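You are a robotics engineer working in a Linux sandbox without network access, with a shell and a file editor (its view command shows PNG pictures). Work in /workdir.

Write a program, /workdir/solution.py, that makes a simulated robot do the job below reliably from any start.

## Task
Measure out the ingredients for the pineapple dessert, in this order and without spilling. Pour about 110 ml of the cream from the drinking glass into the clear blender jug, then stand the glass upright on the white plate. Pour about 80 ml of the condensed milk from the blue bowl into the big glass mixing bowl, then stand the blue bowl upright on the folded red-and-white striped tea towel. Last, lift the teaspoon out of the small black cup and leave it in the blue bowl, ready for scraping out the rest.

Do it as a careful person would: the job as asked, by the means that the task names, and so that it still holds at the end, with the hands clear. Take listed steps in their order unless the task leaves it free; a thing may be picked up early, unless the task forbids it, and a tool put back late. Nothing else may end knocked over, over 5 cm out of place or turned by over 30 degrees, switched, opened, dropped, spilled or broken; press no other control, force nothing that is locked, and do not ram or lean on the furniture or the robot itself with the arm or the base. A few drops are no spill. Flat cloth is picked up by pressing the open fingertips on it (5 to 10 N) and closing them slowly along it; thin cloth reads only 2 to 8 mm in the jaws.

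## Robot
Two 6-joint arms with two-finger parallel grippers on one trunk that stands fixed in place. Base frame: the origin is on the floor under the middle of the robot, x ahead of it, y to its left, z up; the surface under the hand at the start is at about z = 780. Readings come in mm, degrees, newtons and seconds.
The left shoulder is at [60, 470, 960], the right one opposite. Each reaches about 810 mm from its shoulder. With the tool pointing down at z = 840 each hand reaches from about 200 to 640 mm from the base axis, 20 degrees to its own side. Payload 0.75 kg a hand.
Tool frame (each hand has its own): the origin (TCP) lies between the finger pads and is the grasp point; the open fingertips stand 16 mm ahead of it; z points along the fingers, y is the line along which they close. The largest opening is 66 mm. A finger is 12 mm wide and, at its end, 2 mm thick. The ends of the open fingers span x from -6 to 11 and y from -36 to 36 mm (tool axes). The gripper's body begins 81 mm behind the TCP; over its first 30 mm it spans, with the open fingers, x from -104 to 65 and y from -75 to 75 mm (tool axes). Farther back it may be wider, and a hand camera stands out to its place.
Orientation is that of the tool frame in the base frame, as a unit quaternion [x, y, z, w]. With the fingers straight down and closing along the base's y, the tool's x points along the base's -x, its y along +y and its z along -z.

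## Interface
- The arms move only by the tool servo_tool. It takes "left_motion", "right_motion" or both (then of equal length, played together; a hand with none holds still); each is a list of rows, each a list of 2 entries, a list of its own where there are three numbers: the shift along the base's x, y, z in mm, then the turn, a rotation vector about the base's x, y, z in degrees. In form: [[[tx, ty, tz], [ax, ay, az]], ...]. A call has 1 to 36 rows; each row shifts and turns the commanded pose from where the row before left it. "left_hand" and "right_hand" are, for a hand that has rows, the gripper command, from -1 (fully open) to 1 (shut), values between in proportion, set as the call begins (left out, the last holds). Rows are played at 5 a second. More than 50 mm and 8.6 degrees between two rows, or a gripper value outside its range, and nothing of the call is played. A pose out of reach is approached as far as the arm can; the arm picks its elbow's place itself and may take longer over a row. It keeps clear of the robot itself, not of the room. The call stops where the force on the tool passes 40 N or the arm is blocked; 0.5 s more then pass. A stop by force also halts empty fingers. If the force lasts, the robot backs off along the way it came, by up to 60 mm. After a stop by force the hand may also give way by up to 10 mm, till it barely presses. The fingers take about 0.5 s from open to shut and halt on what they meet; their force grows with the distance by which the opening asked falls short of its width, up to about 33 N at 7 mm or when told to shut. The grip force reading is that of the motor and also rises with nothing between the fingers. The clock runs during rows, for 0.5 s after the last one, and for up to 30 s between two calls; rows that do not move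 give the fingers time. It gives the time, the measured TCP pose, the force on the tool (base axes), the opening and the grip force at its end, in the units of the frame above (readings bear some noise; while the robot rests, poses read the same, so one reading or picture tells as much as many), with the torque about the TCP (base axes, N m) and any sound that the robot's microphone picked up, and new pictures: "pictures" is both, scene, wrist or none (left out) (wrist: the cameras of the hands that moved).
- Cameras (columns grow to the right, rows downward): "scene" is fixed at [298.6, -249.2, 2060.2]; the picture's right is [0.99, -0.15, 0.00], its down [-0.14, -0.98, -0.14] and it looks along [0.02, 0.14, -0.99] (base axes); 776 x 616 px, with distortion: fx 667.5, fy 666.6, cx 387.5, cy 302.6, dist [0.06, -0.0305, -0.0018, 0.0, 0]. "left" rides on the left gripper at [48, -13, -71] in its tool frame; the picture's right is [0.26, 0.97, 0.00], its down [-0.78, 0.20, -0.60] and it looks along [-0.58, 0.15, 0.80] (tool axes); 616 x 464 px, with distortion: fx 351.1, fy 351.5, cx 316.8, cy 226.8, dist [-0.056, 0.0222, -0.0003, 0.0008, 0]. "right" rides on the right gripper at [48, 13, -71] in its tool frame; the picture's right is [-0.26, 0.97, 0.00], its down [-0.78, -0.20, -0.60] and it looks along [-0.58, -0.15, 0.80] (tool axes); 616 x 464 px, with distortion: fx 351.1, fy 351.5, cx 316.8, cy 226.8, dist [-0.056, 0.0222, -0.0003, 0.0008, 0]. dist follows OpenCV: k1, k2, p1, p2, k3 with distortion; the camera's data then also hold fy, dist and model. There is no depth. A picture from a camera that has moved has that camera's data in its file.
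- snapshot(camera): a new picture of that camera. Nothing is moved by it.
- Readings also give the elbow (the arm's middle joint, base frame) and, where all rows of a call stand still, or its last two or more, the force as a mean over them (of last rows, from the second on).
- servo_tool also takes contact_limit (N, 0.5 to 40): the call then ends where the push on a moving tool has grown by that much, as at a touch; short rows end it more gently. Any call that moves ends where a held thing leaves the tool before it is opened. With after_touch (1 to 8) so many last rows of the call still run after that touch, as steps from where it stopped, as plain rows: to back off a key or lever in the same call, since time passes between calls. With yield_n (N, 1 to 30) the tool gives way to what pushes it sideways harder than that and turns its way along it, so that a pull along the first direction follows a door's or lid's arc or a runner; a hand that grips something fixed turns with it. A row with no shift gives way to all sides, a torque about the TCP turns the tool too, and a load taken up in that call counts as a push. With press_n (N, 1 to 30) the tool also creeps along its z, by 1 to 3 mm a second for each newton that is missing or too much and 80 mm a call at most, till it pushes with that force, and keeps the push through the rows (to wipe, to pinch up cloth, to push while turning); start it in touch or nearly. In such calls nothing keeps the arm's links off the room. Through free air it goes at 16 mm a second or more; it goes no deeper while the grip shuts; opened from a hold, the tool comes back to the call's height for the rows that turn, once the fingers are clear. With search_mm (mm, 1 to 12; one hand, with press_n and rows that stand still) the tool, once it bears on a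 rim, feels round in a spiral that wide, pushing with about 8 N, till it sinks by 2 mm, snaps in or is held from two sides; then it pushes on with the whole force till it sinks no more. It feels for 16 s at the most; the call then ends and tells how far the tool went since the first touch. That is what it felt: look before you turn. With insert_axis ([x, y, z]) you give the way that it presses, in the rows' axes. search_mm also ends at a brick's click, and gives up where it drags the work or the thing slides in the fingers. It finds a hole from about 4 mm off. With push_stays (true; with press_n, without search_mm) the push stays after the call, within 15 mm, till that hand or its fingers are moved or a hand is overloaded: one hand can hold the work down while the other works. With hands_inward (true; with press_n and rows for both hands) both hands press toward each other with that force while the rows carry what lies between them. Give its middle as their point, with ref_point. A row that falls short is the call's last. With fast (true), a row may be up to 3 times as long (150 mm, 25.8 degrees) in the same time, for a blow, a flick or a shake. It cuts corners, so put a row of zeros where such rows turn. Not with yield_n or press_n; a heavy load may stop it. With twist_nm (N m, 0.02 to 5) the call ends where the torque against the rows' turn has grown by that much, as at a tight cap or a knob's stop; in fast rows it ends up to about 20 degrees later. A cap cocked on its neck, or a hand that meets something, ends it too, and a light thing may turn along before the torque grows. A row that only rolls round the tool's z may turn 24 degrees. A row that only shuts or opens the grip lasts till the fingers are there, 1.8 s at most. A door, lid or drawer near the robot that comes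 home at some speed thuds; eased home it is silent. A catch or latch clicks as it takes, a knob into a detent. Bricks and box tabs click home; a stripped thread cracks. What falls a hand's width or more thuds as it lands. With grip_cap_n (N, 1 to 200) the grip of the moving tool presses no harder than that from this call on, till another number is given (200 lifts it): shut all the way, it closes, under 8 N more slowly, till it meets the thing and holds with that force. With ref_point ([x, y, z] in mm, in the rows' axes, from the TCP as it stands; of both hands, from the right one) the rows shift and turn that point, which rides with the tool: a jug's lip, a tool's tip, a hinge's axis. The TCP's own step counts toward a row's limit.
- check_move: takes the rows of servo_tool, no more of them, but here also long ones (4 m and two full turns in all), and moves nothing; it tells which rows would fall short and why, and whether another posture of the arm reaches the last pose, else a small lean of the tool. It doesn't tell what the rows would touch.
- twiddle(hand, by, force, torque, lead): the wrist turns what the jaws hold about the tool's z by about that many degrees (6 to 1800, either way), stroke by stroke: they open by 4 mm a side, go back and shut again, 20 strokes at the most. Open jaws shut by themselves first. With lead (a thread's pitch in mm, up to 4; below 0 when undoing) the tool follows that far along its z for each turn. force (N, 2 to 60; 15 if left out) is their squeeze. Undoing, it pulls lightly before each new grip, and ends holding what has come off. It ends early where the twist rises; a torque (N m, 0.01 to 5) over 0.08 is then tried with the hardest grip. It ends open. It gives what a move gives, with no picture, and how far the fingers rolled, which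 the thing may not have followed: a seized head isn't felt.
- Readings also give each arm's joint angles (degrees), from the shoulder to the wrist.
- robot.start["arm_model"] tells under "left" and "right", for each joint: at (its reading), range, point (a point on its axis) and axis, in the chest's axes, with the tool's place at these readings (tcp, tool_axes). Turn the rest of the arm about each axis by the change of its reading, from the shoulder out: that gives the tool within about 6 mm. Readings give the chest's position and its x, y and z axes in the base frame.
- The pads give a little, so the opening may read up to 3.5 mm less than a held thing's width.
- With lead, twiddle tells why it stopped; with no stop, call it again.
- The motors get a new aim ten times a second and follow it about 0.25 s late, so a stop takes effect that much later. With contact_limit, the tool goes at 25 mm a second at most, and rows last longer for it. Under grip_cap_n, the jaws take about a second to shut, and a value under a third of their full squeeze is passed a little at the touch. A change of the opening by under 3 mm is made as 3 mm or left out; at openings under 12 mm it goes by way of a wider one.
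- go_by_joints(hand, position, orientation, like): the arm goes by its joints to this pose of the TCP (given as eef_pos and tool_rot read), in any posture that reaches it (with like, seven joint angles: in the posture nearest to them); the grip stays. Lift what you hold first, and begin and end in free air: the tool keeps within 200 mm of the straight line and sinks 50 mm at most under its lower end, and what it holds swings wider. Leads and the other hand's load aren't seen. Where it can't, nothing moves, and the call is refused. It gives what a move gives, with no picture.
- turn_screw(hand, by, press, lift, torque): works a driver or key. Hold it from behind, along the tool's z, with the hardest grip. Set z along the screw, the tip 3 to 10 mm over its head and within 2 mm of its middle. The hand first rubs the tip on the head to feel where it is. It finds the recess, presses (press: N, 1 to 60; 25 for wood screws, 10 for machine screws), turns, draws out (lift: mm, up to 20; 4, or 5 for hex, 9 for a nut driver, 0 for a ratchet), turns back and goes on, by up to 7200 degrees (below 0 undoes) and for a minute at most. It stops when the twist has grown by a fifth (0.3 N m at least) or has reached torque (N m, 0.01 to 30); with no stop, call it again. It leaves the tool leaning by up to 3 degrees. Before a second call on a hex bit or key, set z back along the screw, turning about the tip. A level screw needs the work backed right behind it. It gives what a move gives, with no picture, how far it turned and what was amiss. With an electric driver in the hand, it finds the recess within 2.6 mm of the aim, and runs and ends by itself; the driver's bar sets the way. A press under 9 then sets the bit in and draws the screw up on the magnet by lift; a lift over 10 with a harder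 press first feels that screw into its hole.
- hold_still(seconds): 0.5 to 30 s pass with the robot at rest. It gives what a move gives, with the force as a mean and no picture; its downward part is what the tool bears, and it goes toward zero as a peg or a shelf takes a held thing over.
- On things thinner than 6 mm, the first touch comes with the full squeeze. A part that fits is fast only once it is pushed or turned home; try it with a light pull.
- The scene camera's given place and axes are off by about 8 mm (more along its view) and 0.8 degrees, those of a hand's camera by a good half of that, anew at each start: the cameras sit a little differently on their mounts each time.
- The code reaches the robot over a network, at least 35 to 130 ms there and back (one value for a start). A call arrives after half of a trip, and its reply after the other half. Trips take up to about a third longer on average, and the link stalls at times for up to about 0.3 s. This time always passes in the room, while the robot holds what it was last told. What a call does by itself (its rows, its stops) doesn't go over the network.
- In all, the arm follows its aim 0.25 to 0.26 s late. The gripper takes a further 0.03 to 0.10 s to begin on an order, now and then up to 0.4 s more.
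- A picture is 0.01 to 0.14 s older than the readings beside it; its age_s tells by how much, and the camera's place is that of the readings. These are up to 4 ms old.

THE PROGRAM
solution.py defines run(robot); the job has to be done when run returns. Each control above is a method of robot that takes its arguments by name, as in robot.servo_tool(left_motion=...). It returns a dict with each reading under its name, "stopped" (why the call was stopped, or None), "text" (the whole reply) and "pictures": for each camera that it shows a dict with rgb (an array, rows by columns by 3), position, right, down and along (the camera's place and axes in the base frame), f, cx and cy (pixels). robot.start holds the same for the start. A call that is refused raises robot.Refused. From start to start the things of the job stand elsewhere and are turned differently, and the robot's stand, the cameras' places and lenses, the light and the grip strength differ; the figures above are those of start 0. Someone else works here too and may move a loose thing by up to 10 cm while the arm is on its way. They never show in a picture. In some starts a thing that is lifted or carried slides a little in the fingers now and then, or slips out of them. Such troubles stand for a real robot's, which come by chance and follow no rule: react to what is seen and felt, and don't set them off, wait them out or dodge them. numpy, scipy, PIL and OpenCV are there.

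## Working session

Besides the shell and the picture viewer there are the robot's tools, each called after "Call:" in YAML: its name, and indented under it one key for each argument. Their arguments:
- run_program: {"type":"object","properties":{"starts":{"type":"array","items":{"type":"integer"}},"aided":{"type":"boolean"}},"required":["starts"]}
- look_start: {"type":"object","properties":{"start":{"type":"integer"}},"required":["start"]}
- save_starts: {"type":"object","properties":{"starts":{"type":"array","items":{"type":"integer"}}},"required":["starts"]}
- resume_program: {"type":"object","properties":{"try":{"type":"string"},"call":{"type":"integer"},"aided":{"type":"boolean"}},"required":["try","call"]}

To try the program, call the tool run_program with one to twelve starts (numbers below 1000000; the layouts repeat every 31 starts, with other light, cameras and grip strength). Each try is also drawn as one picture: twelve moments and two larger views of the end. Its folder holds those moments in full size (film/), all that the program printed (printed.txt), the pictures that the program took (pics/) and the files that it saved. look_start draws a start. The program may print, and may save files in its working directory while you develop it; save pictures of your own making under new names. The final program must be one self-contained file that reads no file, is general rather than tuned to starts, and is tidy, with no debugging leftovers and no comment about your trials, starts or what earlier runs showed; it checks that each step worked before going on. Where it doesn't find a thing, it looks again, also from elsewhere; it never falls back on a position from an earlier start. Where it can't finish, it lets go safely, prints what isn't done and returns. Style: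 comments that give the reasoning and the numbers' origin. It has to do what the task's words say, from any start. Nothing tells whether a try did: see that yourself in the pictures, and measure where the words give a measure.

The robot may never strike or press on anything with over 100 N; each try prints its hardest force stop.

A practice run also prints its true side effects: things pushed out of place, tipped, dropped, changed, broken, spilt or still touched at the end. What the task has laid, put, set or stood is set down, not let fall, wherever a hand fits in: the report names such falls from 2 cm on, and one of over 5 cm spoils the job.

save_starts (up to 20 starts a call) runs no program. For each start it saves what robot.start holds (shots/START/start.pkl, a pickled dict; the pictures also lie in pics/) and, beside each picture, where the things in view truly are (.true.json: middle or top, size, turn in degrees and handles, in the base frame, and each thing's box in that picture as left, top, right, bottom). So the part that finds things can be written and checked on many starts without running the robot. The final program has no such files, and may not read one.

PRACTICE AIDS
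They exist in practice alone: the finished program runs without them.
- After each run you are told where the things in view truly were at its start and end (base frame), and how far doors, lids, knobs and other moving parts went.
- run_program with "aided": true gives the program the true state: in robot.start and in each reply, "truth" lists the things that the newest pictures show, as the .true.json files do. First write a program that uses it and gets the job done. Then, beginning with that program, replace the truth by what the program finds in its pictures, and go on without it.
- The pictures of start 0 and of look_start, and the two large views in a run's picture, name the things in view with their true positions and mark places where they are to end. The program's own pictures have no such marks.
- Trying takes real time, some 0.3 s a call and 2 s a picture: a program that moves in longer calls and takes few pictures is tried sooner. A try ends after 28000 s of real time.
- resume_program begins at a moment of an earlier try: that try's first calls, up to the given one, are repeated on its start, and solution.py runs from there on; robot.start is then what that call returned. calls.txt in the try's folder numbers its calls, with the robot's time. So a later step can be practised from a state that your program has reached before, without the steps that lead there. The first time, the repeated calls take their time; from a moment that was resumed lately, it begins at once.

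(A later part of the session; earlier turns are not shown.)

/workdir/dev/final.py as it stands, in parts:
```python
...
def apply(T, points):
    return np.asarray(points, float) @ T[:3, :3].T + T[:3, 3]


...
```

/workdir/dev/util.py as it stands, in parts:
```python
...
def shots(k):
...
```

```bash
cd /workdir/dev; cat replay.py; cat > t39.py <<'EOF'
from util import *
# how the bowl's sighted place changes between the bowl's handling and the spoon's laying
for k in sys.argv[1:]:
  for d in sorted(glob.glob(f'/workdir/runs/{k}*')):
    try: S=shots(d.split('/')[-1])
    except Exception as e: print(e); continue
    last=None; row=[]
    for s in S:
        for n,a in s.notes:
            if n=='standing' and s.side=='left' and isinstance(a[0],dict):
                p=apply(s.T,a[0]['V'][:3,3])
                if 'lay' in s.where: row.append(str(p-last))
                elif not row: last=p
            if n=='best' and 'lay' in str(a[0]): row.append('%.0f %s'%(a[1],a[2]))
    print(d[-11:],last,*row)
EOF
python3 t39.py 024 026
```

```text
# replay a logged run against a source file; reports the first call that differs
import sys,pickle,glob,cv2,numpy as np
class Diverged(BaseException): pass
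def unpic(p): return dict(p,rgb=cv2.imdecode(p['rgb'],1))
class Robot:
    class Refused(Exception): pass
    def __init__(s,LOG,strict=True): s.L=LOG; s.i=0; s.strict=strict; s.start=s.reply()
    def reply(s):
        e=s.L[s.i]; s.i+=1
        return dict(e['reply'],pictures={c:unpic(p) for c,p in e['reply']['pictures'].items()})
    def __getattr__(s,name):
        def call(**kw):
            if s.i>=len(s.L): raise Diverged('past the end')
            e=s.L[s.i]
            ok=e['call']==name and set(kw)==set(e['kw']) and all((kw[k]==e['kw'][k]) if isinstance(kw[k],str) else (np.shape(kw[k])==np.shape(e['kw'][k]) and np.allclose(kw[k],e['kw'][k],atol=0.05)) for k in kw)
            if not ok:
                import traceback
                raise Diverged('#%d %s %s | mine: %s %s'%(s.i+1,e['call'],e['where'],name,[f.name for f in traceback.extract_stack()][-7:-1]))
            return s.reply()
        return call
def replay(src,d,patch=None):
    LOG,_=pickle.load(open(d+'/log.pkl','rb'))
    g={'log':lambda *a:None,'__name__':'__main__'}; exec(compile(src,'src','exec'),g)
    if patch: patch(g)
    r=Robot(LOG)
    try: g['run'](r); print(d,'same to the end',r.i,len(LOG))
    except Diverged as e: print(d,'DIVERGED',e)
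if __name__=='__main__':
    src=open(sys.argv[1]).read().split('# ---------------- development hooks')[0]
    for k in sys.argv[2:]:
        for d in sorted(glob.glob(f'/workdir/runs/{k}*')): replay(src,d)
024_start64 [305.6  77.7 881. ] [ -6.1  43.8 -40.8] 23 (230, 28) [ 3.3 11.  -8.3] 48 (170, 28) [-3.1  2.2 -4. ] [-9.6 -0.7 -5.8] [-13.   -2.5  -7.5]
024_start66 [273.6 100.3 850.9] [ 11.3 -10.   12.5] [11.7 -8.4 11.7] [12.  -6.8 11. ]
024_start67 [290.8  50.7 863.1] [-2.7  2.1 -3.9] [-3.   1.9 -4.3] [-3.3  1.7 -4.6]
024_start68 [293.8  43.9 868.3] [ -2.6  13.7 -15.6] [ -3.8  11.  -16.4] [ -4.3   9.8 -16.9]
024_start70 [297.8  23.4 875.1] [  1.8  31.9 -28.6] 5 (100, 36) [ -1.8  29.  -26.9] [ -6.8  26.6 -27.1] [ -9.7  24.2 -26.6]
024_start72 [278.3 107.9 858.3] [-0.5 -9.6  7.2] [ 1.4 -9.5  6.2] [ 2.9 -9.5  5.7]
024_start73 [287.3  90.4 866. ] [  1.3  14.6 -12.5] [ -2.6  14.8 -13.3] [ -4.5  14.  -13.1]
024_start76 [291.9  52.8 867.1]
024_start77 [297.5 101.7 869.2] [-10.7   9.4 -13.9] [-12.    6.8 -14. ] [-12.5   5.5 -13.6]
024_start81 [279.6  77.3 856.7] [20.4 -0.3  4.8] [19.8  0.7  2.2] [19.8  2.5  1.6]
024_start82 [285.8 107.4 865.9] [-6.1  2.6 -5.6] [-5.6 -0.2 -6.2] [-4.5 -1.7 -6.6]
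024_start83 [284.6  95.7 856.1] [ 3.7 -0.1  2.7] [1.8 0.8 2.2] [1.1 1.3 1.7]
026_start70 [298.3  23.1 875.2] [  4.1  32.7 -31.5] 12 (200, 32) [  1.6  19.3 -16.3] [  1.6  19.1 -22.1] [ -1.3  20.8 -18.8]
026_start76 [287.9  51.2 867.1] [ -5.9   6.8 -10. ] [ -7.6   5.7 -10.2] [ -7.8   5.5 -10.4]
026_start81 [278.7  79.1 856.5] [20.  -0.8  5. ] [19.3  1.1  2.3] [19.3  2.7  1.6]
026_start82 [285.6 108.3 865.8] [-8.1  1.9 -5.8] [-6.6  0.4 -6.2] [-5.2 -1.1 -6.8]
026_start83 [286.   94.2 856.4] [ 5.4 -0.1  1.8] [4.2 1.5 1.3] [3.6 2.1 0.8]
```

```bash
cd /workdir; ls dev | head -100; wc -l dev/final.py; cat dev/build2.sh; cat dev/hooks.py
```

```text
a.txt
b.txt
base0.py
base1.py
bowl1.py
br.sh
build.sh
build2.sh
c1.jpg
c2.jpg
c3.jpg
cal.py
cal2.py
cams.py
crop.jpg
crop.py
dn.py
eye.py
f2.py
feas.py
feas2.py
feas3.py
feas4.py
feas5.py
feas6.py
fin
final.py
fing.py
geo.py
hooks.py
hs.py
hv.py
hz.py
ids.sh
kin.py
lay.py
m0.jpg
m12.jpg
m24.jpg
mont.py
mt.py
mt2.py
mt3.py
mt4.py
mt5.py
old
prof.py
pv.py
r0.txt
r_1_0.txt
r_1_4.txt
r_2_4.txt
r_3_5.txt
reg.pkl
reg.py
reg.txt
reg2.py
reg_old.txt
replay.py
rv.py
s.jpg
s2.jpg
s3.jpg
sc1.pkl
sc1.py
sc2.py
sc3.py
sc4.py
sheet.py
simview.py
sl.py
sp2.py
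sp3.py
sp4.py
spsh.pkl
src
stages.pkl
sv.py
t1.py
t10.py
t11.py
t12.py
t13.py
t14.py
t15.py
t16.py
t17.py
t18.py
t19.py
t2.py
t20.py
t21.py
t22.py
t23.py
t24.py
t25.py
t26.py
t27.py
t28.py
t29.py
1645 dev/final.py
#!/bin/bash
cd /workdir/dev; cat final.py src/z_dbg.py hooks.py > ../solution.py; python3 -c "import ast;ast.parse(open('../solution.py').read())"
def _wrap():
    g=globals()
    def where(n=2): return _sys._getframe(n).f_code.co_name
    sv=g['sight_vessel']
    def sight_vessel(vessel,camera,V,up,standing,levels=None):
        seen=sv(vessel,camera,V,up,standing,levels)
        if standing: log('standing',seen,vessel.volume(seen.level))
        else: log('held',seen,vessel.volume(seen.level),-apply(inv(seen.V),16*Z)[2])
        return seen
    g['sight_vessel']=sight_vessel
    bo=g['best_of']
    def best_of(options,merit_of,purpose):
        o=bo(options,merit_of,purpose); log('best',purpose,merit_of(o),o if np.ndim(o)<2 else ''); return o
    g['best_of']=best_of
    m=g['match']
    def match(camera,pattern,centre,reach,in_view):
        p,s=m(camera,pattern,centre,reach,in_view)
        if where(3)=='spot': log('spot',_sys._getframe(2).f_locals['thing'].name,p,s,where(4))
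        return p,s
    g['match']=match
    fs=g['find_spoon']
    def find_spoon(*a):
        s,S=fs(*a); log('spoon',s,S[:3,3],-S[:3,2]*DEG); return s,S
    g['find_spoon']=find_spoon
    tip=Portion.tip
    def tip2(s,yaw,tilt):
        log('before',s.short,'lead',s.lead); r=tip(s,yaw,tilt); s._r=(r,s.short); return r
    Portion.tip=tip2
    ch=Portion.check_hold
    def check_hold(s):
        lev=ch(s)
        if s.tipped and where()=='pour':
            sh=s.vessel.volume(lev)-s.keep; log('stage',s._r[0],'poured',s._r[1]-sh,'short',sh,'lead',s.vessel.tilt_keeping(s.vessel.volume(lev))-s._r[0])
        return lev
    Portion.check_hold=check_hold
    ts=Portion.take_stock
    def take_stock(s):
        a=None if s.keep is None else s.short; ts(s)
        if a is not None: log('RESULT',s.thing.name,s.vessel.millilitres-a,s.vessel.millilitres-s.short)
    Portion.take_stock=take_stock
_wrap()
def _wrap2():
    ro=Portion.rocked
    def rocked(s):
        T=ro(s)
        if s.vessel.hinge is not None: log('rock',step_between(s.in_hand,T)[1]@np.array(s.vessel.hinge),'tilt',angle((s.hand.at@T)[:3,2],Z),'SAME' if T is s.in_hand else '')
        return T
    Portion.rocked=rocked
_wrap2()
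```

```bash
cd /workdir; sed -n 1,420p dev/final.py
```

```text
"""Pours the cream and the condensed milk, stands both vessels in their places and lays the teaspoon in the blue bowl.

The fixed camera finds the things. The joints are soft and the readings off by a centimetre or two, so a hand's own
camera then guides its fingers. An amount is poured in stages and measured by the level of what stays in the vessel.

Units are mm, degrees, newtons, seconds and ml. A pose is a 4 x 4 matrix, in the base frame unless said otherwise.
The robot's measures come from its description and its arm_model. The things' sizes, heights and colours are measured
on the things themselves; where they stand is always taken from the pictures.
"""

import copy
from contextlib import suppress
from dataclasses import dataclass
from itertools import product

import cv2
import numpy as np
from numpy.linalg import inv, norm
from scipy import ndimage
from scipy.spatial.transform import Rotation

X, Y, Z = np.eye(3)
DEG = 180 / np.pi
AROUND = np.arange(120) * 2 * np.pi / 120  # angles round a circle, in radians
TABLE = 780.0  # height of the worktop
WIDE, HALF_OPEN = 66, 33  # openings of the jaws
ATTEMPTS = 8  # at each of the three steps: room for several slips and a thing that is moved


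class Trouble(Exception):
    """A step did not work out."""


class Dropped(Trouble):
    """What the hand held has left the fingers."""


class Unseen(Trouble):
    """A picture does not show what it should."""


# ---------------------------------------------------------------------------------------------------------------------
# Poses
# ---------------------------------------------------------------------------------------------------------------------


def pose(p=(0, 0, 0), R=np.eye(3)):
    T = np.eye(4)
    T[:3, :3], T[:3, 3] = R, p
    return T


def turn(axis, degrees=1.0):
    """A turn about a unit axis or, without degrees, by a rotation vector."""
    return pose(R=cv2.Rodrigues(np.multiply(axis, degrees / DEG))[0])


def apply(T, points):
    return np.asarray(points, float) @ T[:3, :3].T + T[:3, 3]


def unit(v):
    return v / max(norm(v), 1e-9)


def angle(a, b):
    return np.arctan2(norm(np.cross(a, b)), np.dot(a, b)) * DEG


def turn_onto(a, b):
    """The least turn that takes direction a to direction b."""
    return turn(unit(np.cross(a, b)), angle(a, b))


def heading(degrees):
    return turn(Z, degrees)[:3, 0]


def raised(T, height):
    return pose(height * Z) @ T


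def upright(place, yaw):
    return pose(place) @ turn(Z, yaw)


def yaw_of(T):
    return np.arctan2(T[1, 0], T[0, 0]) * DEG


def step_between(A, B):
    """Shift and rotation vector from pose A to pose B, as a row of servo_tool gives them."""
    return B[:3, 3] - A[:3, 3], Rotation.from_matrix((B @ inv(A))[:3, :3]).as_rotvec(degrees=True)


def stepped(T, shift, rotation):
    return pose(T[:3, 3] + shift, (turn(rotation) @ T)[:3, :3])


def eased(n):
    """n fractions up to 1 that begin and end slowly; the largest step is pi / 2 times the mean one."""
    return (1 - np.cos(np.arange(1, n + 1) * np.pi / n)) / 2


def line(A, B, pace):
    """Poses from A to B; at most pace mm and pace / 5 degrees from one to the next."""
    shift, rotation = step_between(A, B)
    n = int(np.pi / 2 * max(norm(shift), 5 * norm(rotation)) / pace) + 1
    return [stepped(A, shift * s, rotation * s) for s in eased(n)]


def ring(radius, z=0.0, a=AROUND):
    return np.stack(np.broadcast_arrays(radius * np.cos(a), radius * np.sin(a), z), -1)


# ---------------------------------------------------------------------------------------------------------------------
# The arms' reach and bulk. The robot keeps clear of itself but not of the room, so ways are checked here.
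# ---------------------------------------------------------------------------------------------------------------------

SHOULDERS = {"left": np.array([60, 470, 960]), "right": np.array([60, -470, 960])}
# The upper arm runs 300 mm along and 60 mm across, which gives its length and its crank. WRIST is from wrist to TCP.
UPPER, CRANK, FORE, WRIST = 305.9, 11.31, 300.0, 200.0
# The joints' ranges, narrowed at elbow and wrist: stretched straight, these could flip to another posture.
JOINT_LOW = np.array([-175, -104, 33, -175, 15, -175])
JOINT_HIGH = np.array([175, 70, 178, 175, 126, 175])


def joints(side, T):
    """The six joint angles that put the tool at T, with the elbow up."""
    wrist = T[:3, 3] - WRIST * T[:3, 2] - SHOULDERS[side]
    d = np.clip(norm(wrist), 50, UPPER + FORE - 0.01)
    base, rise = np.arctan2([wrist[1], wrist[2]], [wrist[0], norm(wrist[:2])]) * DEG
    a, b = (
        np.arccos((near**2 + d**2 - far**2) / (2 * near * d)) * DEG  # the triangle's angles at shoulder and wrist
        for near, far in ((UPPER, FORE), (FORE, UPPER))
    )
    x, y, z = ((turn(Z, base) @ turn(Y, b - rise))[:3, :3].T @ T[:3, :3]).T  # the tool's axes in the forearm's
    last_three = np.array([np.arctan2(z[1], -z[2]), np.arccos(np.clip(z[0], -1, 1)), np.arctan2(y[0], -x[0])]) * DEG
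    return np.r_[base, 90 - rise - a - CRANK, a + b + CRANK, last_three]


def elbow_at(side, q):
    return SHOULDERS[side] + UPPER * (turn(Z, q[0]) @ turn(Y, q[1] + CRANK))[:3, 2]


def tool_at(side, q):
    forearm = turn(Z, q[0]) @ turn(Y, q[1] + q[2] - 90)
    z, y, x = (forearm @ turn(X, q[3]) @ turn(Y, q[4]) @ turn(X, q[5]))[:3, :3].T
    return pose(elbow_at(side, q) + FORE * forearm[:3, 0] + WRIST * z, np.column_stack([-x, y, z]))


def swing(side, A, B):
    """Poses from A to B with all joints turning evenly, by 6 degrees in all and about 25 mm a step."""
    a, b = joints(side, A), joints(side, B)
    n = int(max(np.abs(b - a).sum() / 6, norm(B[:3, 3] - A[:3, 3]) / 25)) + 1
    return [tool_at(side, a + (b - a) * (i + 1) / n) for i in range(n)]


def hand_balls(width):
    """Balls (x, y, z, radius) in the tool frame that cover the gripper as its description gives it."""
    finger = ((2, 10, 7), (7, -12, 14), (16, -45, 26))  # y from the pad, z, radius
    fingers = [(0, s * (width / 2 + y), z, r) for s in (1, -1) for y, z, r in finger]
    rail = [(0, y, -103, 30) for y in (-52, -25, 0, 25, 52)]
    body = [(-48, 0, -108, 30), (-82, 0, -108, 30), (48, 0, -88, 22), (0, 0, -150, 40), (0, 0, -200, 42)]
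    return np.array(fingers + rail + body)


def clearance(side, poses, obstacles, width, load=None):
    """The least gap between hand, forearm or load and the obstacles, which are upright cylinders."""
    balls = hand_balls(width)
    if load is not None:
        balls = np.vstack([balls, np.column_stack([load, np.zeros(len(load))])])
    forearms = [np.linspace(apply(T, -WRIST * Z), elbow_at(side, joints(side, T)), 4)[1:] for T in poses]
    points = np.vstack([apply(T, balls[:, :3]) for T in poses] + forearms)
    radii = np.r_[np.tile(balls[:, 3], len(poses)), [45] * 3 * len(poses)]  # the links are up to 90 mm thick
    x, y, radius, foot, top = np.array(obstacles, float).T[..., None]
    beside = np.maximum(np.hypot(points[:, 0] - x, points[:, 1] - y) - radius, 0)
    above = np.maximum(np.maximum(points[:, 2] - top, foot - points[:, 2]), 0)
    return (np.hypot(beside, above) - radii).min()


def joint_room(side, poses):
    """The least distance of any joint from its limits; negative if the wrist would flip between two poses."""
    q = np.array([joints(side, T) for T in poses])
    if np.abs(np.diff(q, axis=0)).max(initial=0) > 150:
        return -100
    return np.minimum(q - JOINT_LOW, JOINT_HIGH - q).min()


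def merit(side, poses, obstacles, width, load=None):
    """The margin of these poses in mm: the tighter of clearance and joint room counts, and the other breaks ties.

    40 mm is twice the readings' error, so more than that gains nothing.
    """
    clear, room = clearance(side, poses, obstacles, width, load), joint_room(side, poses)
    return min(clear, 1.5 * room, 40) + 0.1 * min(clear, 45) + 0.1 * min(room, 35)


def best_of(options, merit_of, purpose):
    """The option with the most margin, which has to be a few mm at least."""
    score, option = max(((merit_of(option), option) for option in options), key=lambda pair: pair[0])
    if score < 3:
        raise Trouble(f"no free way to {purpose}")
    return option


# ---------------------------------------------------------------------------------------------------------------------
# Pictures
# ---------------------------------------------------------------------------------------------------------------------


class Camera:
    """A picture with the pose T that it was taken from. Hidden pixels are NaN."""

    def __init__(self, picture):
        self.rgb = picture["rgb"].astype(np.float32)
        axes = np.column_stack([picture[k] for k in ("right", "down", "along")])
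        self.T = pose(picture["position"], Rotation.from_matrix(axes).as_matrix())
        self.f = np.array([picture["f"], picture.get("fy", picture["f"])])
        self.centre = np.array([picture["cx"], picture["cy"]])
        self.dist = picture.get("dist", np.zeros(5))

    def placed(self, T):
        other = copy.copy(self)
        other.T = T
        return other

    def seen_from(self, frame):
        """The same camera, for points that are given in this frame."""
        return self.placed(inv(frame) @ self.T)

    def project(self, points):
        """The pixels of these points, by OpenCV's lens model."""
        c = (points - self.T[:3, 3]) @ self.T[:3, :3]
        x, y = (np.clip(c[..., i] / np.maximum(c[..., 2], 1), -2, 2) for i in (0, 1))
        k1, k2, p1, p2, k3 = self.dist
        r2 = x * x + y * y
        g = 1 + r2 * (k1 + r2 * (k2 + r2 * k3))
        u = x * g + 2 * p1 * x * y + p2 * (r2 + 2 * x * x)
        v = y * g + 2 * p2 * x * y + p1 * (r2 + 2 * y * y)
        return np.stack([u, v], -1) * self.f + self.centre

    def across(self, points, ahead):
        """The pixels of a curve's points and its normals there; ahead are points a little farther along it."""
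        uv = self.project(points)
        d = self.project(ahead) - uv
        return uv, np.stack([d[..., 1], -d[..., 0]], -1) / (norm(d, axis=-1, keepdims=True) + 1e-9)

    def colours(self, uv):
        return cv2.remap(self.rgb, uv.astype(np.float32), None, cv2.INTER_LINEAR, borderValue=(np.nan,) * 3)

    def shades(self, points):
        """Lightness, blueness and redness at these points, indexed by LIGHT, BLUE and RED.

        They are logarithms, so that exposure and colour cast cancel in a difference; the 8 damps the grain in black.
        """
        rgb = self.colours(self.project(points))
        r, g, b = np.moveaxis(np.log(rgb + 8), -1, 0)
        return np.log(rgb.mean(-1) + 8), b - r, r - g

    def hide(self, outlines):
        """Blank out the hulls of these sets of pixels, and 3 pixels of blur round them."""
        mask = np.zeros(self.rgb.shape[:2], np.uint8)
        for uv in outlines:
            cv2.fillConvexPoly(mask, cv2.convexHull(uv.astype(np.int32)), 1)
        self.rgb = np.where(cv2.dilate(mask, np.ones((7, 7)))[..., None], np.float32("nan"), self.rgb)


LIGHT, BLUE, RED = range(3)


def find_edges(camera, uv, normals, span, mix):
    """The strongest edge within span pixels along each normal, and its strength in grey levels a pixel.

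    An edge is a fall in this mix of red, green and blue or, without a mix, any change of colour.
    """
    t = np.arange(-span - 3, span + 3.1, 0.25)
    profile = camera.colours(uv[:, None] + normals[:, None] * t[:, None])
    slope = 4 * ndimage.gaussian_filter1d(profile, 4, axis=1, order=1, truncate=2.5)  # 4 samples to the pixel
    response = np.nan_to_num(norm(slope, axis=2) if mix is None else -slope @ mix, nan=-1e3)
    near = np.flatnonzero(np.abs(t) <= span)
    best = near[response[:, near].argmax(1)]
    a, b, c = (response[np.arange(len(uv)), best + k] for k in (-1, 0, 1))
    peak = (b > a) & (b >= c) & (np.minimum(a, c) > -1e3)
    at = t[best] + peak * 0.125 * (a - c) / np.minimum(a - 2 * b + c, -1e-6)  # top of the parabola through the three
    return uv + normals * at[:, None], peak * b


def solve(misfit, x, outlier, rounds=4):
    """Gauss-Newton steps from x; errors larger than outlier count less and less."""
    for _ in range(rounds):
        errors = misfit(x)
        J = np.column_stack([(misfit(x + d) - errors) / 0.01 for d in 0.01 * np.eye(len(x))])
        weighted = J.T / (1 + (errors / outlier) ** 2)
        x = x - np.linalg.solve(weighted @ J, weighted @ errors)
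    return x


# The corners of a finger's outline as the hand's camera sees it, in the tool's axes with y counted from the pad.
FINGER = np.array([[14.0, 12.5, -11.6], [8.6, 0.2, 15.8], [-1.4, -0.2, 14.9], [-14.6, 3.4, -21.6]])


def on_fingers(points, width):
    """These points on each of the two fingers, running the same way round both."""
    return [((points + [0, width / 2, 0]) * [1, s, 1])[::s] for s in (1, -1)]


def finger_outlines(camera, width):
    """Sets of pixels whose hulls cover the fingers: the wedges, and the round roots down to the picture's edge."""
    wedge = np.vstack([FINGER, 2 * FINGER[0] - FINGER[1], 1.8 * FINGER[3] - 0.8 * FINGER[2]])
    root = np.vstack([ring(28, y, AROUND[::5])[:, [0, 2, 1]] + [-2, 0, -51] for y in (11, 28)])
    roots = [camera.project(P) for P in on_fingers(root, width)]
    return [camera.project(P) for P in on_fingers(wedge, width)] + [np.vstack([uv, uv + [0, 500]]) for uv in roots]


def fit_mount(side, camera, width):
    """The pose of a hand's camera in the tool frame, from where it sees its own fingers.

    It sits some mm off the place that the description gives, which matters when the fingers go astride a wall.
    """
    s = 1 if side == "right" else -1
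    axes = [[-0.256 * s, -0.7757, -0.577], [0.9667, -0.2053 * s, -0.1526 * s], [0, -0.5967, 0.8024]]
    nominal = pose((48, 12.7 * s, -71.5), Rotation.from_matrix(axes).as_matrix())
    edges = [(a, b, n) for c in on_fingers(FINGER, width) for a, b, n in zip(c, c[1:], (14, 4, 14))]
    points = np.vstack([np.linspace(a, b, n + 2)[1:-1] for a, b, n in edges])
    ahead = points + np.vstack([np.tile((b - a) / 100, (n, 1)) for a, b, n in edges])

    def mounted(x):
        return camera.placed(pose(x[:3]) @ nominal @ turn(x[3:]))

    def misfit(x):  # in units of the likely errors: 0.3 pixels for an edge, 5 mm and 0.4 degrees for the mount
        return np.r_[((mounted(x).project(points) - found) * weights).sum(1) / 0.3, x[:3] / 5, x[3:] / 0.4]

    # First try all shifts up to 14 mm. The fingers are black or, facing a window, blue-grey: red less 0.7 blue is
    # near 0 for both, and higher for the wood behind them.
    shifts = np.mgrid[-14:15, -14:15, -14:15].reshape(3, -1).T
    uv, normals = camera.placed(nominal).across(points - shifts[:, None], ahead - shifts[:, None])
    outer, inner = (camera.colours(uv + offset * normals) @ (1, 0, -0.7) for offset in (-3, 3))
    x = np.r_[shifts[np.nan_to_num(np.clip(outer - inner, -25, 25)).mean(1).argmax()], 0.0, 0, 0]
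    for span in (5, 2):
        uv, normals = mounted(x).across(points, ahead)
        found, strength = find_edges(camera, uv, normals, span, np.ones(3) / 3)
        weights = normals * (strength > 2)[:, None]  # weaker edges are the picture's grain
        x = solve(misfit, x, span)
    return mounted(x).T


# ---------------------------------------------------------------------------------------------------------------------
# The things on the worktop
# ---------------------------------------------------------------------------------------------------------------------


@dataclass(eq=False)
class Thing:
    """How a thing looks from above and what room it takes. All are near enough round.

    A term (z, shade, pairs, full) of a pattern says: at z from the top, the shade is stronger at the first radius of
    each pair than at the second. A difference of full, which the thing shows even in poor light, is a whole vote.
    """

    name: str
    top: float  # its height, standing on the worktop
    pattern: list
    solids: list  # upright cylinders (radius, foot, top) that enclose it
    in_view: float = 0.45  # the share that has to show past an arm to fix its place
    filled: list = None  # its pattern once something has been poured in, if that differs

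    @property
    def radius(self):
        return max(solid[0] for solid in self.solids)


GLASS = Thing(  # a thin dark rim, and half way down a disc that is whiter and lighter than the wood
    "drinking glass", 872,
    [(0, LIGHT, ((43, 38.3), (33.5, 38.3)), 0.06), (-42, BLUE, ((27, 42),), 0.12), (-42, LIGHT, ((27, 42),), 0.15)],
    solids=[(40, TABLE, 872)],
)
JUG = Thing(  # a dark grey rim and a grey floor
    "blender jug", 1001,
    [(0, LIGHT, ((80, 73.5),), 0.25), (0, BLUE, ((73.5, 80),), 0.15), (-209, BLUE, ((39, 53),), 0.25)],
    solids=[(62, TABLE, 880), (78, 880, 1001)],
)
PLATE = Thing(
    "white plate", 800,
    [(0, BLUE, ((94, 105),), 0.3), (0, LIGHT, ((94, 105),), 0.2), (0, BLUE, ((70, 110),), 0.3)],
    solids=[(100, TABLE, 800)],
)
BOWL = Thing(  # a ring that is bluer than the wood outside and the milk inside
    "blue bowl", 841,
    [(0, BLUE, ((62, 72),), 0.8), (0, BLUE, ((62, 35),), 0.8)],
    solids=[(67, TABLE, 841)],
)
MIXING_BOWL = Thing(  # it dims the wood a little, most at the rim and in a ring at the foot
    "mixing bowl", 881,
    [(0, LIGHT, ((120, 112),), 0.08), (-98, LIGHT, ((38, 50),), 0.06), (-98, LIGHT, ((68, 56),), 0.04)],
    solids=[(95, TABLE, 830), (115, 830, 881)],
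    filled=[(0, LIGHT, ((120, 112),), 0.08), (0, LIGHT, ((122, 110),), 0.05), (-90, LIGHT, ((40, 74),), 0.12)],
)
TOWEL = Thing(  # a red square of 160 mm; it has no sharp ring, so nearly all of it has to show
    "tea towel", 798,
    [(0, RED, ((radius, 122),), 0.5) for radius in (30, 55, 76)],
    solids=[(105, TABLE, 799)],
    in_view=0.9,
)
CUP = Thing(  # a dark disc; the wide solid keeps room for the spoon's handle
    "black cup", 836,
    [(0, LIGHT, ((41, 29),), 0.6), (0, LIGHT, ((41, 15),), 0.6), (0, RED, ((41, 25),), 0.15)],
    solids=[(35, TABLE, 836), (70, 850, 890)],
)
PAN = Thing(  # a steel rim; not part of the job, but in the way behind the cup
    "saucepan", 878,
    [(0, BLUE, ((93, 102),), 0.25), (0, LIGHT, ((93, 86),), 0.2)],
    solids=[(98, TABLE, 882)],
)


def match(camera, pattern, centre, reach, in_view):
    """The place within reach of centre that fits the pattern best, and its score from -1 to 1.

    Every term votes along 40 spokes. Hidden spokes do not vote, but with less than in_view in sight the score drops.
```

```bash
cd /workdir; sed -n 420,860p dev/final.py
```

```text
    Every term votes along 40 spokes. Hidden spokes do not vote, but with less than in_view in sight the score drops.
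    """
    step = 2  # mm; about one pixel of the fixed camera
    pad = int(max(max(sum(pairs, ())) for _, _, pairs, _ in pattern) / step) + 2
    nx, ny = np.ceil(np.broadcast_to(reach, 2) / step).astype(int)
    cells = np.mgrid[-nx - pad : nx + pad + 1, -ny - pad : ny + pad + 1, :1]
    grid = centre + step * np.moveaxis(cells, 0, -1)[:, :, 0]
    plans = {z: camera.shades(grid + z * Z) for z in {term[0] for term in pattern}}  # as if seen from straight above

    def shifted(plan, dx, dy):
        move = np.array([[1, 0, pad + dy / step], [0, 1, pad + dx / step]])
        return cv2.warpAffine(plan, move, (2 * ny + 1, 2 * nx + 1), flags=cv2.INTER_LINEAR | cv2.WARP_INVERSE_MAP)

    spokes = ring(1, a=AROUND[::3])[:, :2]
    votes = cast = 0
    for (z, shade, pairs, full), spoke in product(pattern, spokes):
        at = {radius: shifted(plans[z][shade], *(radius * spoke)) for radius in set(sum(pairs, ()))}
        vote = np.clip(np.min([at[more] - at[less] for more, less in pairs], 0) / full, -1, 1)
        votes, cast = votes + np.nan_to_num(vote), cast + np.isfinite(vote)
    score = votes / np.maximum(cast, in_view * len(spokes) * len(pattern))
    best = np.unravel_index(score.argmax(), score.shape)
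    blobs = ndimage.label(score >= score[best] - 0.06)[0]  # the score has a flat top: take its middle
    return grid[pad:-pad, pad:-pad][blobs == blobs[best]].mean(0), score[best]


def jug_handle(camera, place):
    """The heading of the jug's handle: a dark spot 100 to 120 mm out, with the spout's dark edge opposite."""

    def light(radii, z, aside):
        return camera.shades(place + ring(radii, z, AROUND[:, None] + aside / DEG))[LIGHT]

    radii = np.arange(100, 121, 2)
    handle = np.minimum(light(radii, -14, -9), light(radii, -14, 9)) - light(radii, -14, 0)
    radii = np.arange(80, 88)
    spout = np.min([light(radii + 5, 0, 180), light(radii, 0, 160), light(radii, 0, 200)], 0) - light(radii, 0, 180)
    score = sum(np.nan_to_num(np.clip(cue, 0, 0.6)).max(1) for cue in (handle, spout))
    return AROUND[ndimage.gaussian_filter1d(score, 1, mode="wrap").argmax()] * DEG


# ---------------------------------------------------------------------------------------------------------------------
# The two vessels that are poured from, and how a hand's camera reads their pose and level
# ---------------------------------------------------------------------------------------------------------------------


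@dataclass
class Vessel:
    """A vessel's frame has its origin in the middle of the rim, z up its axis and the fingers at its -x.

    A level is the depth of the liquid's surface below the rim, on the axis.
    """

    # The job
    thing: Thing
    side: str  # the hand that works on its side of the worktop
    receiver: Thing
    millilitres: float
    stand: Thing
    stand_z: float  # height of the surface that it is to stand on
    # Its shape
    rim: float  # radius of the rim's visible edge
    foot: float  # radius at the foot
    depths: tuple  # with radii: the profile of the inside, from rim to floor
    radii: tuple
    gauge: float  # what it holds, as a multiple of that coarse profile's volume
    # Its looks
    clear: bool
    band: tuple  # radii on the rim
    beside: tuple  # radii next to the rim
    rim_mix: tuple  # the mixes of red, green and blue that fall outward at the rim's edge and at the shore
    pool_mix: tuple
    hue_step: float  # difference in blueness between the liquid and what lies round it
    look_from: float  # the nearest distance from which the whole rim shows past the fingers
    # The grip
    grip_radius: float  # where the TCP goes: in the wall, this far from the axis
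    grip_depth: float  # and this far down it
    flare: float  # the wall's lean there
    play: float  # how far the wall may lie off the pads' plane
    hinge: tuple  # the line through the TCP, in the tool's axes, that it can rock about; None if it sits firmly
    least_overlap: float  # with less of the fingers on the wall it is not tilted; a fresh grip has 22 mm
    yaws: range  # headings from the fingers across the vessel that keep the arm on its own side
    # Pouring
    lip: float  # where the liquid leaves, in degrees round the rim from opposite the fingers
    run_off: float  # seconds until the stream has thinned to drops
    lead: float  # degrees by which the liquid is expected to be ahead of the tilt read; the lip holds some back

    @property
    def height(self):
        return self.thing.top - TABLE

    def inside(self, depth):
        return np.interp(depth, self.depths, self.radii)

    def volume(self, level):
        depth = np.linspace(level, self.depths[-1], 100)
        return self.gauge * np.mean(np.pi * self.inside(depth) ** 2) * (depth[-1] - level) / 1000

    def tilt_keeping(self, volume):
        """The tilt at which this volume just stays in: each slice keeps the segment that lies below the lip."""
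        tilts = np.arange(1.0, 90)
        depth = np.linspace(0, self.depths[-1], 200)
        r = self.inside(depth)
        chord = np.clip((r[0] - depth / np.tan(tilts / DEG)[:, None]) / r, -1, 1)
        kept = (r**2 * (np.arccos(chord) - chord * np.sqrt(1 - chord**2))).mean(1) * depth[-1] / 1000
        return np.interp(-volume, -self.gauge * kept, tilts)

    def shore(self, level, slope, a=AROUND):
        """The line where a surface with this level and this slope along x and y meets the wall."""
        depth = level
        for _ in range(5):
            depth = level - self.inside(depth) * (slope[0] * np.cos(a) + slope[1] * np.sin(a))
        return ring(self.inside(depth), -depth, a)

    def outline(self):
        """Points round the outside: at the rim, half way down and at the foot."""
        radii = np.linspace(self.rim + 1, self.foot, 3)
        return np.vstack([ring(radius, -self.height * s, AROUND[::8]) for s, radius in zip((0, 0.5, 1), radii)])

    def grip(self, back=0.0):
        """The tool's pose for the pinch, or drawn back from it up the wall.

        The hand leans 35 degrees along the wall, as its camera does, so that the camera looks down into the vessel.
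        """
        downward = pose(R=np.column_stack([Y, X, -Z]))
        on_wall = pose(-self.grip_radius * X) @ turn(Y, -self.flare) @ pose((back - self.grip_depth) * Z)
        return on_wall @ downward @ turn(Y, 35)


# The grips end short of the liquid, which stands 30 mm or more below the glass's rim and 22 mm below the bowl's.
CREAM = Vessel(
    GLASS, "right", receiver=JUG, millilitres=110, stand=PLATE, stand_z=789,
    rim=37.3, foot=35, depths=(0, 84), radii=(37.7, 33.3), gauge=1.0,
    clear=True, band=(37.6, 38.8), beside=(35, 41.5), rim_mix=(0.7, 0, -0.3), pool_mix=None, hue_step=0.25,
    look_from=175, grip_radius=35.5, grip_depth=10, flare=0, play=6, hinge=(0.6, 0, 0.8), least_overlap=13,
    yaws=range(-35, 41, 5), lip=-12, run_off=6, lead=-3,
)
MILK = Vessel(
    BOWL, "left", receiver=MIXING_BOWL, millilitres=80, stand=TOWEL, stand_z=798,
    rim=66.5, foot=42, depths=(0, 22.3, 33, 54), radii=(64, 55.4, 51, 40), gauge=1.07,
    clear=False, band=(65,), beside=(68,), rim_mix=(-1, 0, 1), pool_mix=(1, 0, -0.3), hue_step=0.8,
    look_from=230, grip_radius=64, grip_depth=13, flare=20, play=0.5, hinge=None, least_overlap=17,
    yaws=range(-90, 21, 5), lip=0, run_off=10, lead=-3,
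)


@dataclass
class Sighting:
    """A vessel's pose, its level and the vertical, with the shares of rim and shore in view that bear them out."""

    V: np.ndarray
    level: float
    up: np.ndarray
    rim_share: float
    pool_share: float

    # Glare and a background of like colour blot out up to half of a true outline; stray edges line up along less.
    @property
    def rim_seen(self):
        return self.rim_share > 0.42

    @property
    def pool_seen(self):
        return self.pool_share > 0.55


def seen_inside(vessel, camera, points):
    """Which of these points on the wall turn their inner side to the camera, at more than a grazing angle."""
    flare = (vessel.inside(-points[:, 2] - 2) - vessel.inside(2 - points[:, 2])) / 4
    to_camera = camera.T[:3, 3] - points
    inward = -(to_camera[:, :2] * points[:, :2]).sum(1) / norm(points[:, :2], axis=1)
    return (inward + flare * to_camera[:, 2]) / norm(to_camera, axis=1) > 0.06 + 0.4 * flare


def shades_at(camera, poses, points):
    """The shades at these points of a vessel, for each of these poses of it."""
    return camera.shades(points @ poses[:, :3, :3].transpose(0, 2, 1) + poses[:, None, :3, 3])


def rim_votes(vessel, camera, poses, a):
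    """For each pose and each angle round the rim: from -1 to 1, how much it looks like the rim there.

    The bowl's is bluer than what lies beside it. The glass's is darker or, where it catches the light, bluer.
    """

    def at(radius):
        light, blue, _ = shades_at(camera, poses, ring(radius, a=a))
        return blue - light * vessel.clear

    band, beside = (np.fmax.reduce([at(radius) for radius in radii]) for radii in (vessel.band, vessel.beside))
    return np.clip((band - beside) / 0.5, -1, 1)


def search_vessel(vessel, camera, V, up, about, spread, levels, doubt):
    """A coarse pose, level and vertical: the best of many guesses, redrawn round the leaders with ever less scatter.

    The guesses shift and turn V in the frame `about` by up to spread, lean the vertical by up to doubt degrees and,
    if a range of levels is given, cover that range.
    """

    def likeness(points):  # 1 for the pool's hue, falling to 0 for that of what lies round it
        blue = shades_at(camera, poses, points)[BLUE]
        return np.maximum(1 - np.abs(blue - hue) / vessel.hue_step, 0)

    if levels:
        middle = ring(np.linspace(3, 25, 6)[:, None], -levels[0]).reshape(-1, 3)
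        hue = np.nanmedian(shades_at(camera, V[None], middle)[BLUE])
    random, a = np.random.default_rng(0), AROUND[::3]
    x = random.uniform(-1, 1, (8000, 9))  # shift, turn, lean of the vertical and level, as shares of their ranges
    for scatter in (0.25, 0.17, 0.11, 0.07, 0.04, 0.02, 0):
        moves = np.tile(np.eye(4), (len(x), 1, 1))
        moves[:, :3, 3] = x[:, :3] * spread[:3]
        moves[:, :3, :3] = Rotation.from_rotvec(x[:, 3:6] * spread[3:], degrees=True).as_matrix()
        poses = about @ moves @ inv(about) @ V
        ups = up + x[:, 6:8] @ V[:3, :2].T * doubt / DEG
        level = np.interp(x[:, 8:], (-1, 1), levels or (0, 0))
        votes = np.nan_to_num(rim_votes(vessel, camera, poses, a))
        if levels:
            u = (ups[:, None] @ poses[:, :3, :3]).transpose(2, 0, 1)
            shore, margin = vessel.shore(level, -u[:2] / u[2], a), (0.02 + scatter / 2) * np.array([1, 1, 0])
            votes += np.nan_to_num(likeness(shore * (1 - margin)) - likeness(shore * (1 + margin))) / 2
        order = np.argsort(0.02 * (x[:, :8] ** 2).sum(1) - votes.mean(1))  # among equals, the nearest to V wins
        copies = (np.arange(2000) % 40 > 0)[:, None]  # each of the 50 leaders stays, with 39 scattered copies
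        x = np.repeat(x[order[:50]], 40, axis=0) + scatter * random.normal(size=(2000, 9)) * copies
    return poses[order[0]], level[order[0], 0], unit(ups[order[0]])


def fit_vessel(vessel, camera, V, level, coarse_up, up, standing):
    """Refine a coarse sighting: fit the rim and, if there is a level, the shore to the edges in the picture.

    The unknowns x are the vessel's shift (3) and tilt (2), the level, and the pool's slope in the vessel (2).
    """

    def placed(x):
        return V @ pose(x[:3]) @ turn([x[3], x[4], 0])

    def slope(x):
        return x[6:] / DEG * (not standing)

    def curves(x, a=AROUND):
        return [ring(vessel.rim, 0.0, a)] + ([vessel.shore(x[5], slope(x), a)] if level else [])

    def off_level(x, up):
        u = up @ placed(x)[:3, :3]
        return (u[:2] / u[2] + slope(x)) * DEG * bool(standing or level)

    def off_pads(x):  # the pads' middle plane lies 2.8 mm inside the rim's edge
        _, _, lean, aside = placed(x)[1]
        return (aside - vessel.rim * np.sqrt(1 - lean**2) + 2.8) / vessel.play * (not standing)

    def misfit(x):  # the edges in pixels, then 11 expectations in units of their likely errors
        eye = camera.seen_from(placed(x))
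        off_edges = [((eye.project(P) - found) * normals).sum(1) for P, (found, normals, _, _) in zip(curves(x), edges)]
        return np.concatenate(off_edges + [(x - guess) / 10, off_level(x, up) / (3 if standing else 2), [off_pads(x)]])

    x = np.r_[np.zeros(5), level, 0, 0]
    x[6:] = -off_level(x, coarse_up)
    guess = x.copy()
    pixels_per_mm = camera.f[0] / norm(V[:3, 3] - camera.T[:3, 3])
    looks = (vessel.rim_mix, vessel.clear), (vessel.pool_mix, False)  # only a clear rim shows its edge all round
    for span in np.maximum(np.array([1.5, 1, 0.7, 0.5]) * pixels_per_mm, 2):  # less than the wall is thick
        eye, edges = camera.seen_from(placed(x)), []
        for points, ahead, (mix, all_round) in zip(curves(x), curves(x, AROUND + 0.01), looks):
            uv, normals = eye.across(points, ahead)
            found, strength = find_edges(eye, uv, -normals, span, mix)
            in_view = np.isfinite(eye.colours(uv[None])[0, :, 0])
            in_view &= seen_inside(vessel, eye, points - 2 * Z) | all_round
            good = in_view & (strength > max(2.0, 0.2 * np.percentile(strength, 90)))
            edges.append((found, normals * good[:, None], good, in_view))
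        outlier = np.r_[[span / 4] * len(AROUND) * len(edges), [np.inf] * 11]
        x = solve(misfit, solve(misfit, x, 4 * outlier, 2), outlier)
    # A point bears the fit out if its edge lies within a pixel and, on the rim, has the rim's colour.
    _, _, good, in_view = map(np.array, zip(*edges))
    good &= np.abs(misfit(x)[:-11].reshape(len(edges), -1)) < 1
    good[0] &= rim_votes(vessel, camera, placed(x)[None], AROUND)[0] > 0.2
    shares = good.sum(1) / np.maximum(in_view.sum(1), len(AROUND) / 4)
    return Sighting(placed(x), x[5], unit(placed(x)[:3, :3] @ np.r_[-slope(x), 1]), *np.r_[shares, 0][:2])


def sight_vessel(vessel, camera, V, up, standing, levels=None):
    """Find a vessel expected at V and, if a range of levels is given, its level; all in the tool frame."""

    def found(V, about, spread, levels=None):
        doubt = 0 if standing else 4  # a load bends the arm by some degrees more than is read
        coarse = search_vessel(vessel, camera, V, up, about, spread, levels, doubt)
        return fit_vessel(vessel, camera, *coarse, up, standing)

    if not standing:  # it can slide between the pads and swivel about them, but hardly leave their plane
        return found(V, np.eye(4), (8, 4, 12, 5, 20, 5), levels)
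    # It may have been moved by 10 cm: search that far, as well as where it is expected.
    matches = [match(camera.seen_from(V), vessel.thing.pattern, z * Z, 130, 1) for z in range(-16, 17, 4)]
    centre, _ = max(matches, key=lambda pair: pair[1])
    seen = max((found(G, G, (10, 10, 16, 3, 3, 0)) for G in (V, V @ pose(centre))), key=lambda fit: fit.rim_share)
    return found(seen.V, seen.V, (1, 1, 2, 6, 6, 0), levels) if levels else seen


def squared(V):
    """A held vessel's pose in the tool frame, spun about its axis so that the fingers are at its -x."""
    x, y, _ = -inv(V)[:3, 3]
    return V @ turn(Z, np.arctan2(y, x) * DEG)


# ---------------------------------------------------------------------------------------------------------------------
# The teaspoon's shape and looks
# ---------------------------------------------------------------------------------------------------------------------

# The spoon's frame has its origin at the end of the handle, z along the handle toward the head, and x out of its upper
# face. It is 140 mm long and 30 mm wide. BELLY is the point that the head rests on, SPOON the part beyond the fingers.
BELLY = np.array([-12, 0, 135])
SPOON = np.array([(0, 0, 50), (0, 0, 75), (0, 0, 100), (-5, 15, 120), (-5, -15, 120), BELLY])


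def spoon_pose(belly, bearing, slope):
    """The spoon with its handle pointing along the heading `bearing` and rising by `slope`."""
    return upright(belly, bearing) @ turn(Y, -slope) @ pose(R=np.column_stack([Z, Y, -X])) @ pose(-BELLY)


def handle_outline(margin=0.0):
    """Points up one edge of the handle, round its end and down the other edge."""
    z, a = np.arange(4.0, 61, 3), np.linspace(-1.2, 1.2, 9)
    half = np.interp(z, (4, 12, 22, 35, 50, 64), (4.25, 4.35, 4.25, 3.95, 3.3, 2.4)) + margin  # half its width
    y, z = np.r_[-half[::-1], half[0] * np.sin(a), half], np.r_[z[::-1], 4 - (4 + margin) * np.cos(a), z]
    return np.column_stack([np.interp(z, (0, 16, 26, 50, 64), (0, -2.5, -2.4, -0.5, 0)), y, z])  # the end curls up


def swung(S, bearing):
    """The spoon turned about the vertical through the end of its handle."""
    return stepped(S, 0, bearing * Z)


def find_spoon(camera, poses, reach, step):
    """The best of these poses, shifted level by up to reach, after its score: steel is bluer than the wood round it."""
    n = int(reach / step)
    shifts = step * np.mgrid[-n : n + 1, -n : n + 1, :1].reshape(3, -1).T[:, None]
    outer = handle_outline(3.5)[::2]
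    inner = np.maximum(outer * [1, 0, 1], (-9, 0, 4))  # the matching points on the handle's middle line
    best = (-1, poses[0])
    for S in poses:
        on, off = (camera.shades(apply(S, points) + shifts)[BLUE] for points in (inner, outer))
        votes = np.nan_to_num(np.clip((on - off) / 0.3, -1, 1))
        score = np.minimum(votes, votes[:, ::-1]).mean(1)  # both sides have to agree
        best = max(best, (score.max(), pose(shifts[score.argmax(), 0]) @ S), key=lambda pair: pair[0])
    return best


def fit_spoon(camera, S):
    """Fit the handle's outline to its edges; its width in the picture gives its distance."""
    points = handle_outline()
    ahead = points + np.gradient(points, axis=0) / 100

    def placed(x):
        return pose(x[:3]) @ swung(S, x[3])

    def misfit(x):  # the edges in pixels, then the change from S, which is within about 5 mm and 5 degrees
        return np.r_[((camera.seen_from(placed(x)).project(points) - found) * weights).sum(1), x / 5]

    x = np.zeros(4)
    for span in (12, 6, 3, 2):
        uv, normals = camera.seen_from(placed(x)).across(points, ahead)
        normals *= np.sign(((uv - uv.mean(0)) * normals).sum())  # outward
        found, strength = find_edges(camera, uv, normals, span, (-1, 0, 1))
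        weights = normals * (strength > 3)[:, None]
        x = solve(misfit, x, np.r_[[span / 2] * len(points), [np.inf] * 4])
    return placed(x)


def crosses_rim(camera):
    """Whether something breaks the blue rim for 4 degrees, as the handle does; the camera is in the bowl's frame."""
    blue = camera.shades(ring(np.array([[62], [64], [66]]), a=np.arange(360) / DEG))[BLUE].max(0)
    return ndimage.minimum_filter1d(blue < 0.4 * np.nanmedian(blue), 4, mode="wrap").any()


# ---------------------------------------------------------------------------------------------------------------------
# A hand
# ---------------------------------------------------------------------------------------------------------------------

SIGHT = unit(np.array([0, -0.27, 1]))  # in a hand camera's axes: the line of sight that just clears the fingertips


class Hand:
    """One arm with its gripper and camera.

    aim is the pose last commanded and reading the pose that the motors report; under load the soft joints leave the
    two a few cm apart. lean turns the reading into the fingers' true direction.
    """

    def __init__(self, robot, side):
        self.robot, self.side = robot, side
        self.held = None  # points on what the fingers hold, in the tool frame
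        self.lean = np.eye(4)
        self.note(robot.start)
        self.aim = self.reading
        self.mount = fit_mount(side, Camera(robot.start["pictures"][side]), self.width)

    def note(self, reply):
        """Take the readings from a reply, and raise if it tells of a stop or a lost load."""
        rotation = Rotation.from_quat(reply[self.side + "_tool_rot"]).as_matrix()
        self.reading = pose(reply[self.side + "_eef_pos"], rotation)
        self.width = reply[self.side + "_width"]
        self.push = reply[self.side + "_ft_force"][2]
        stopped = reply.get("stopped") or ""
        if stopped:
            self.aim = self.reading
        # Empty jaws shut to 0; the thinnest thing held, the bowl's wall, reads 3 mm.
        if self.held is not None and (self.width < 1 or "left the tool" in stopped):
            self.held = None
            raise Dropped(f"the load slipped out of the {self.side} hand")
        if stopped:
            raise Trouble(f"the {self.side} arm stopped: {stopped}")

    @property
    def at(self):
        """The best guess of the fingers' pose."""
        return self.reading @ self.lean

    @property
    def up(self):
        """The vertical, in the tool frame."""
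        return self.at[2, :3]

    def level_by(self, up):
        """Take the vertical from a liquid's surface. The readings are 2 to 6 degrees off, so 9 is a misreading."""
        if angle(up, self.reading[2, :3]) < 9:
            self.lean = turn_onto(up, self.reading[2, :3])

    def play(self, aims, opening=None, still=0):
        """Command these poses, five a second, then rest for `still` rows."""
        steps = [self.aim]
        for aim in aims:
            start = steps[-1]
            shift, rotation = step_between(start, aim)
            n = int(max(norm(shift) / 45, norm(rotation) / 8)) + 1  # a row may be 50 mm and 8.6 degrees
            steps += [stepped(start, shift * (k + 1) / n, rotation * (k + 1) / n) for k in range(n)]
        steps += steps[-1:] * still
        for first in range(0, len(steps) - 1, 36):  # a call may have 36 rows
            part = steps[first : first + 37]
            order = {self.side + "_motion": [np.array(step_between(a, b)).tolist() for a, b in zip(part, part[1:])]}
            if opening is not None:
                order[self.side + "_hand"] = 1 - 2 * opening / WIDE
            reply = self.robot.servo_tool(**order)
            self.aim = part[-1]
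            self.note(reply)
            if "out of reach" in reply["text"]:  # the rest of the rows has not been played
```

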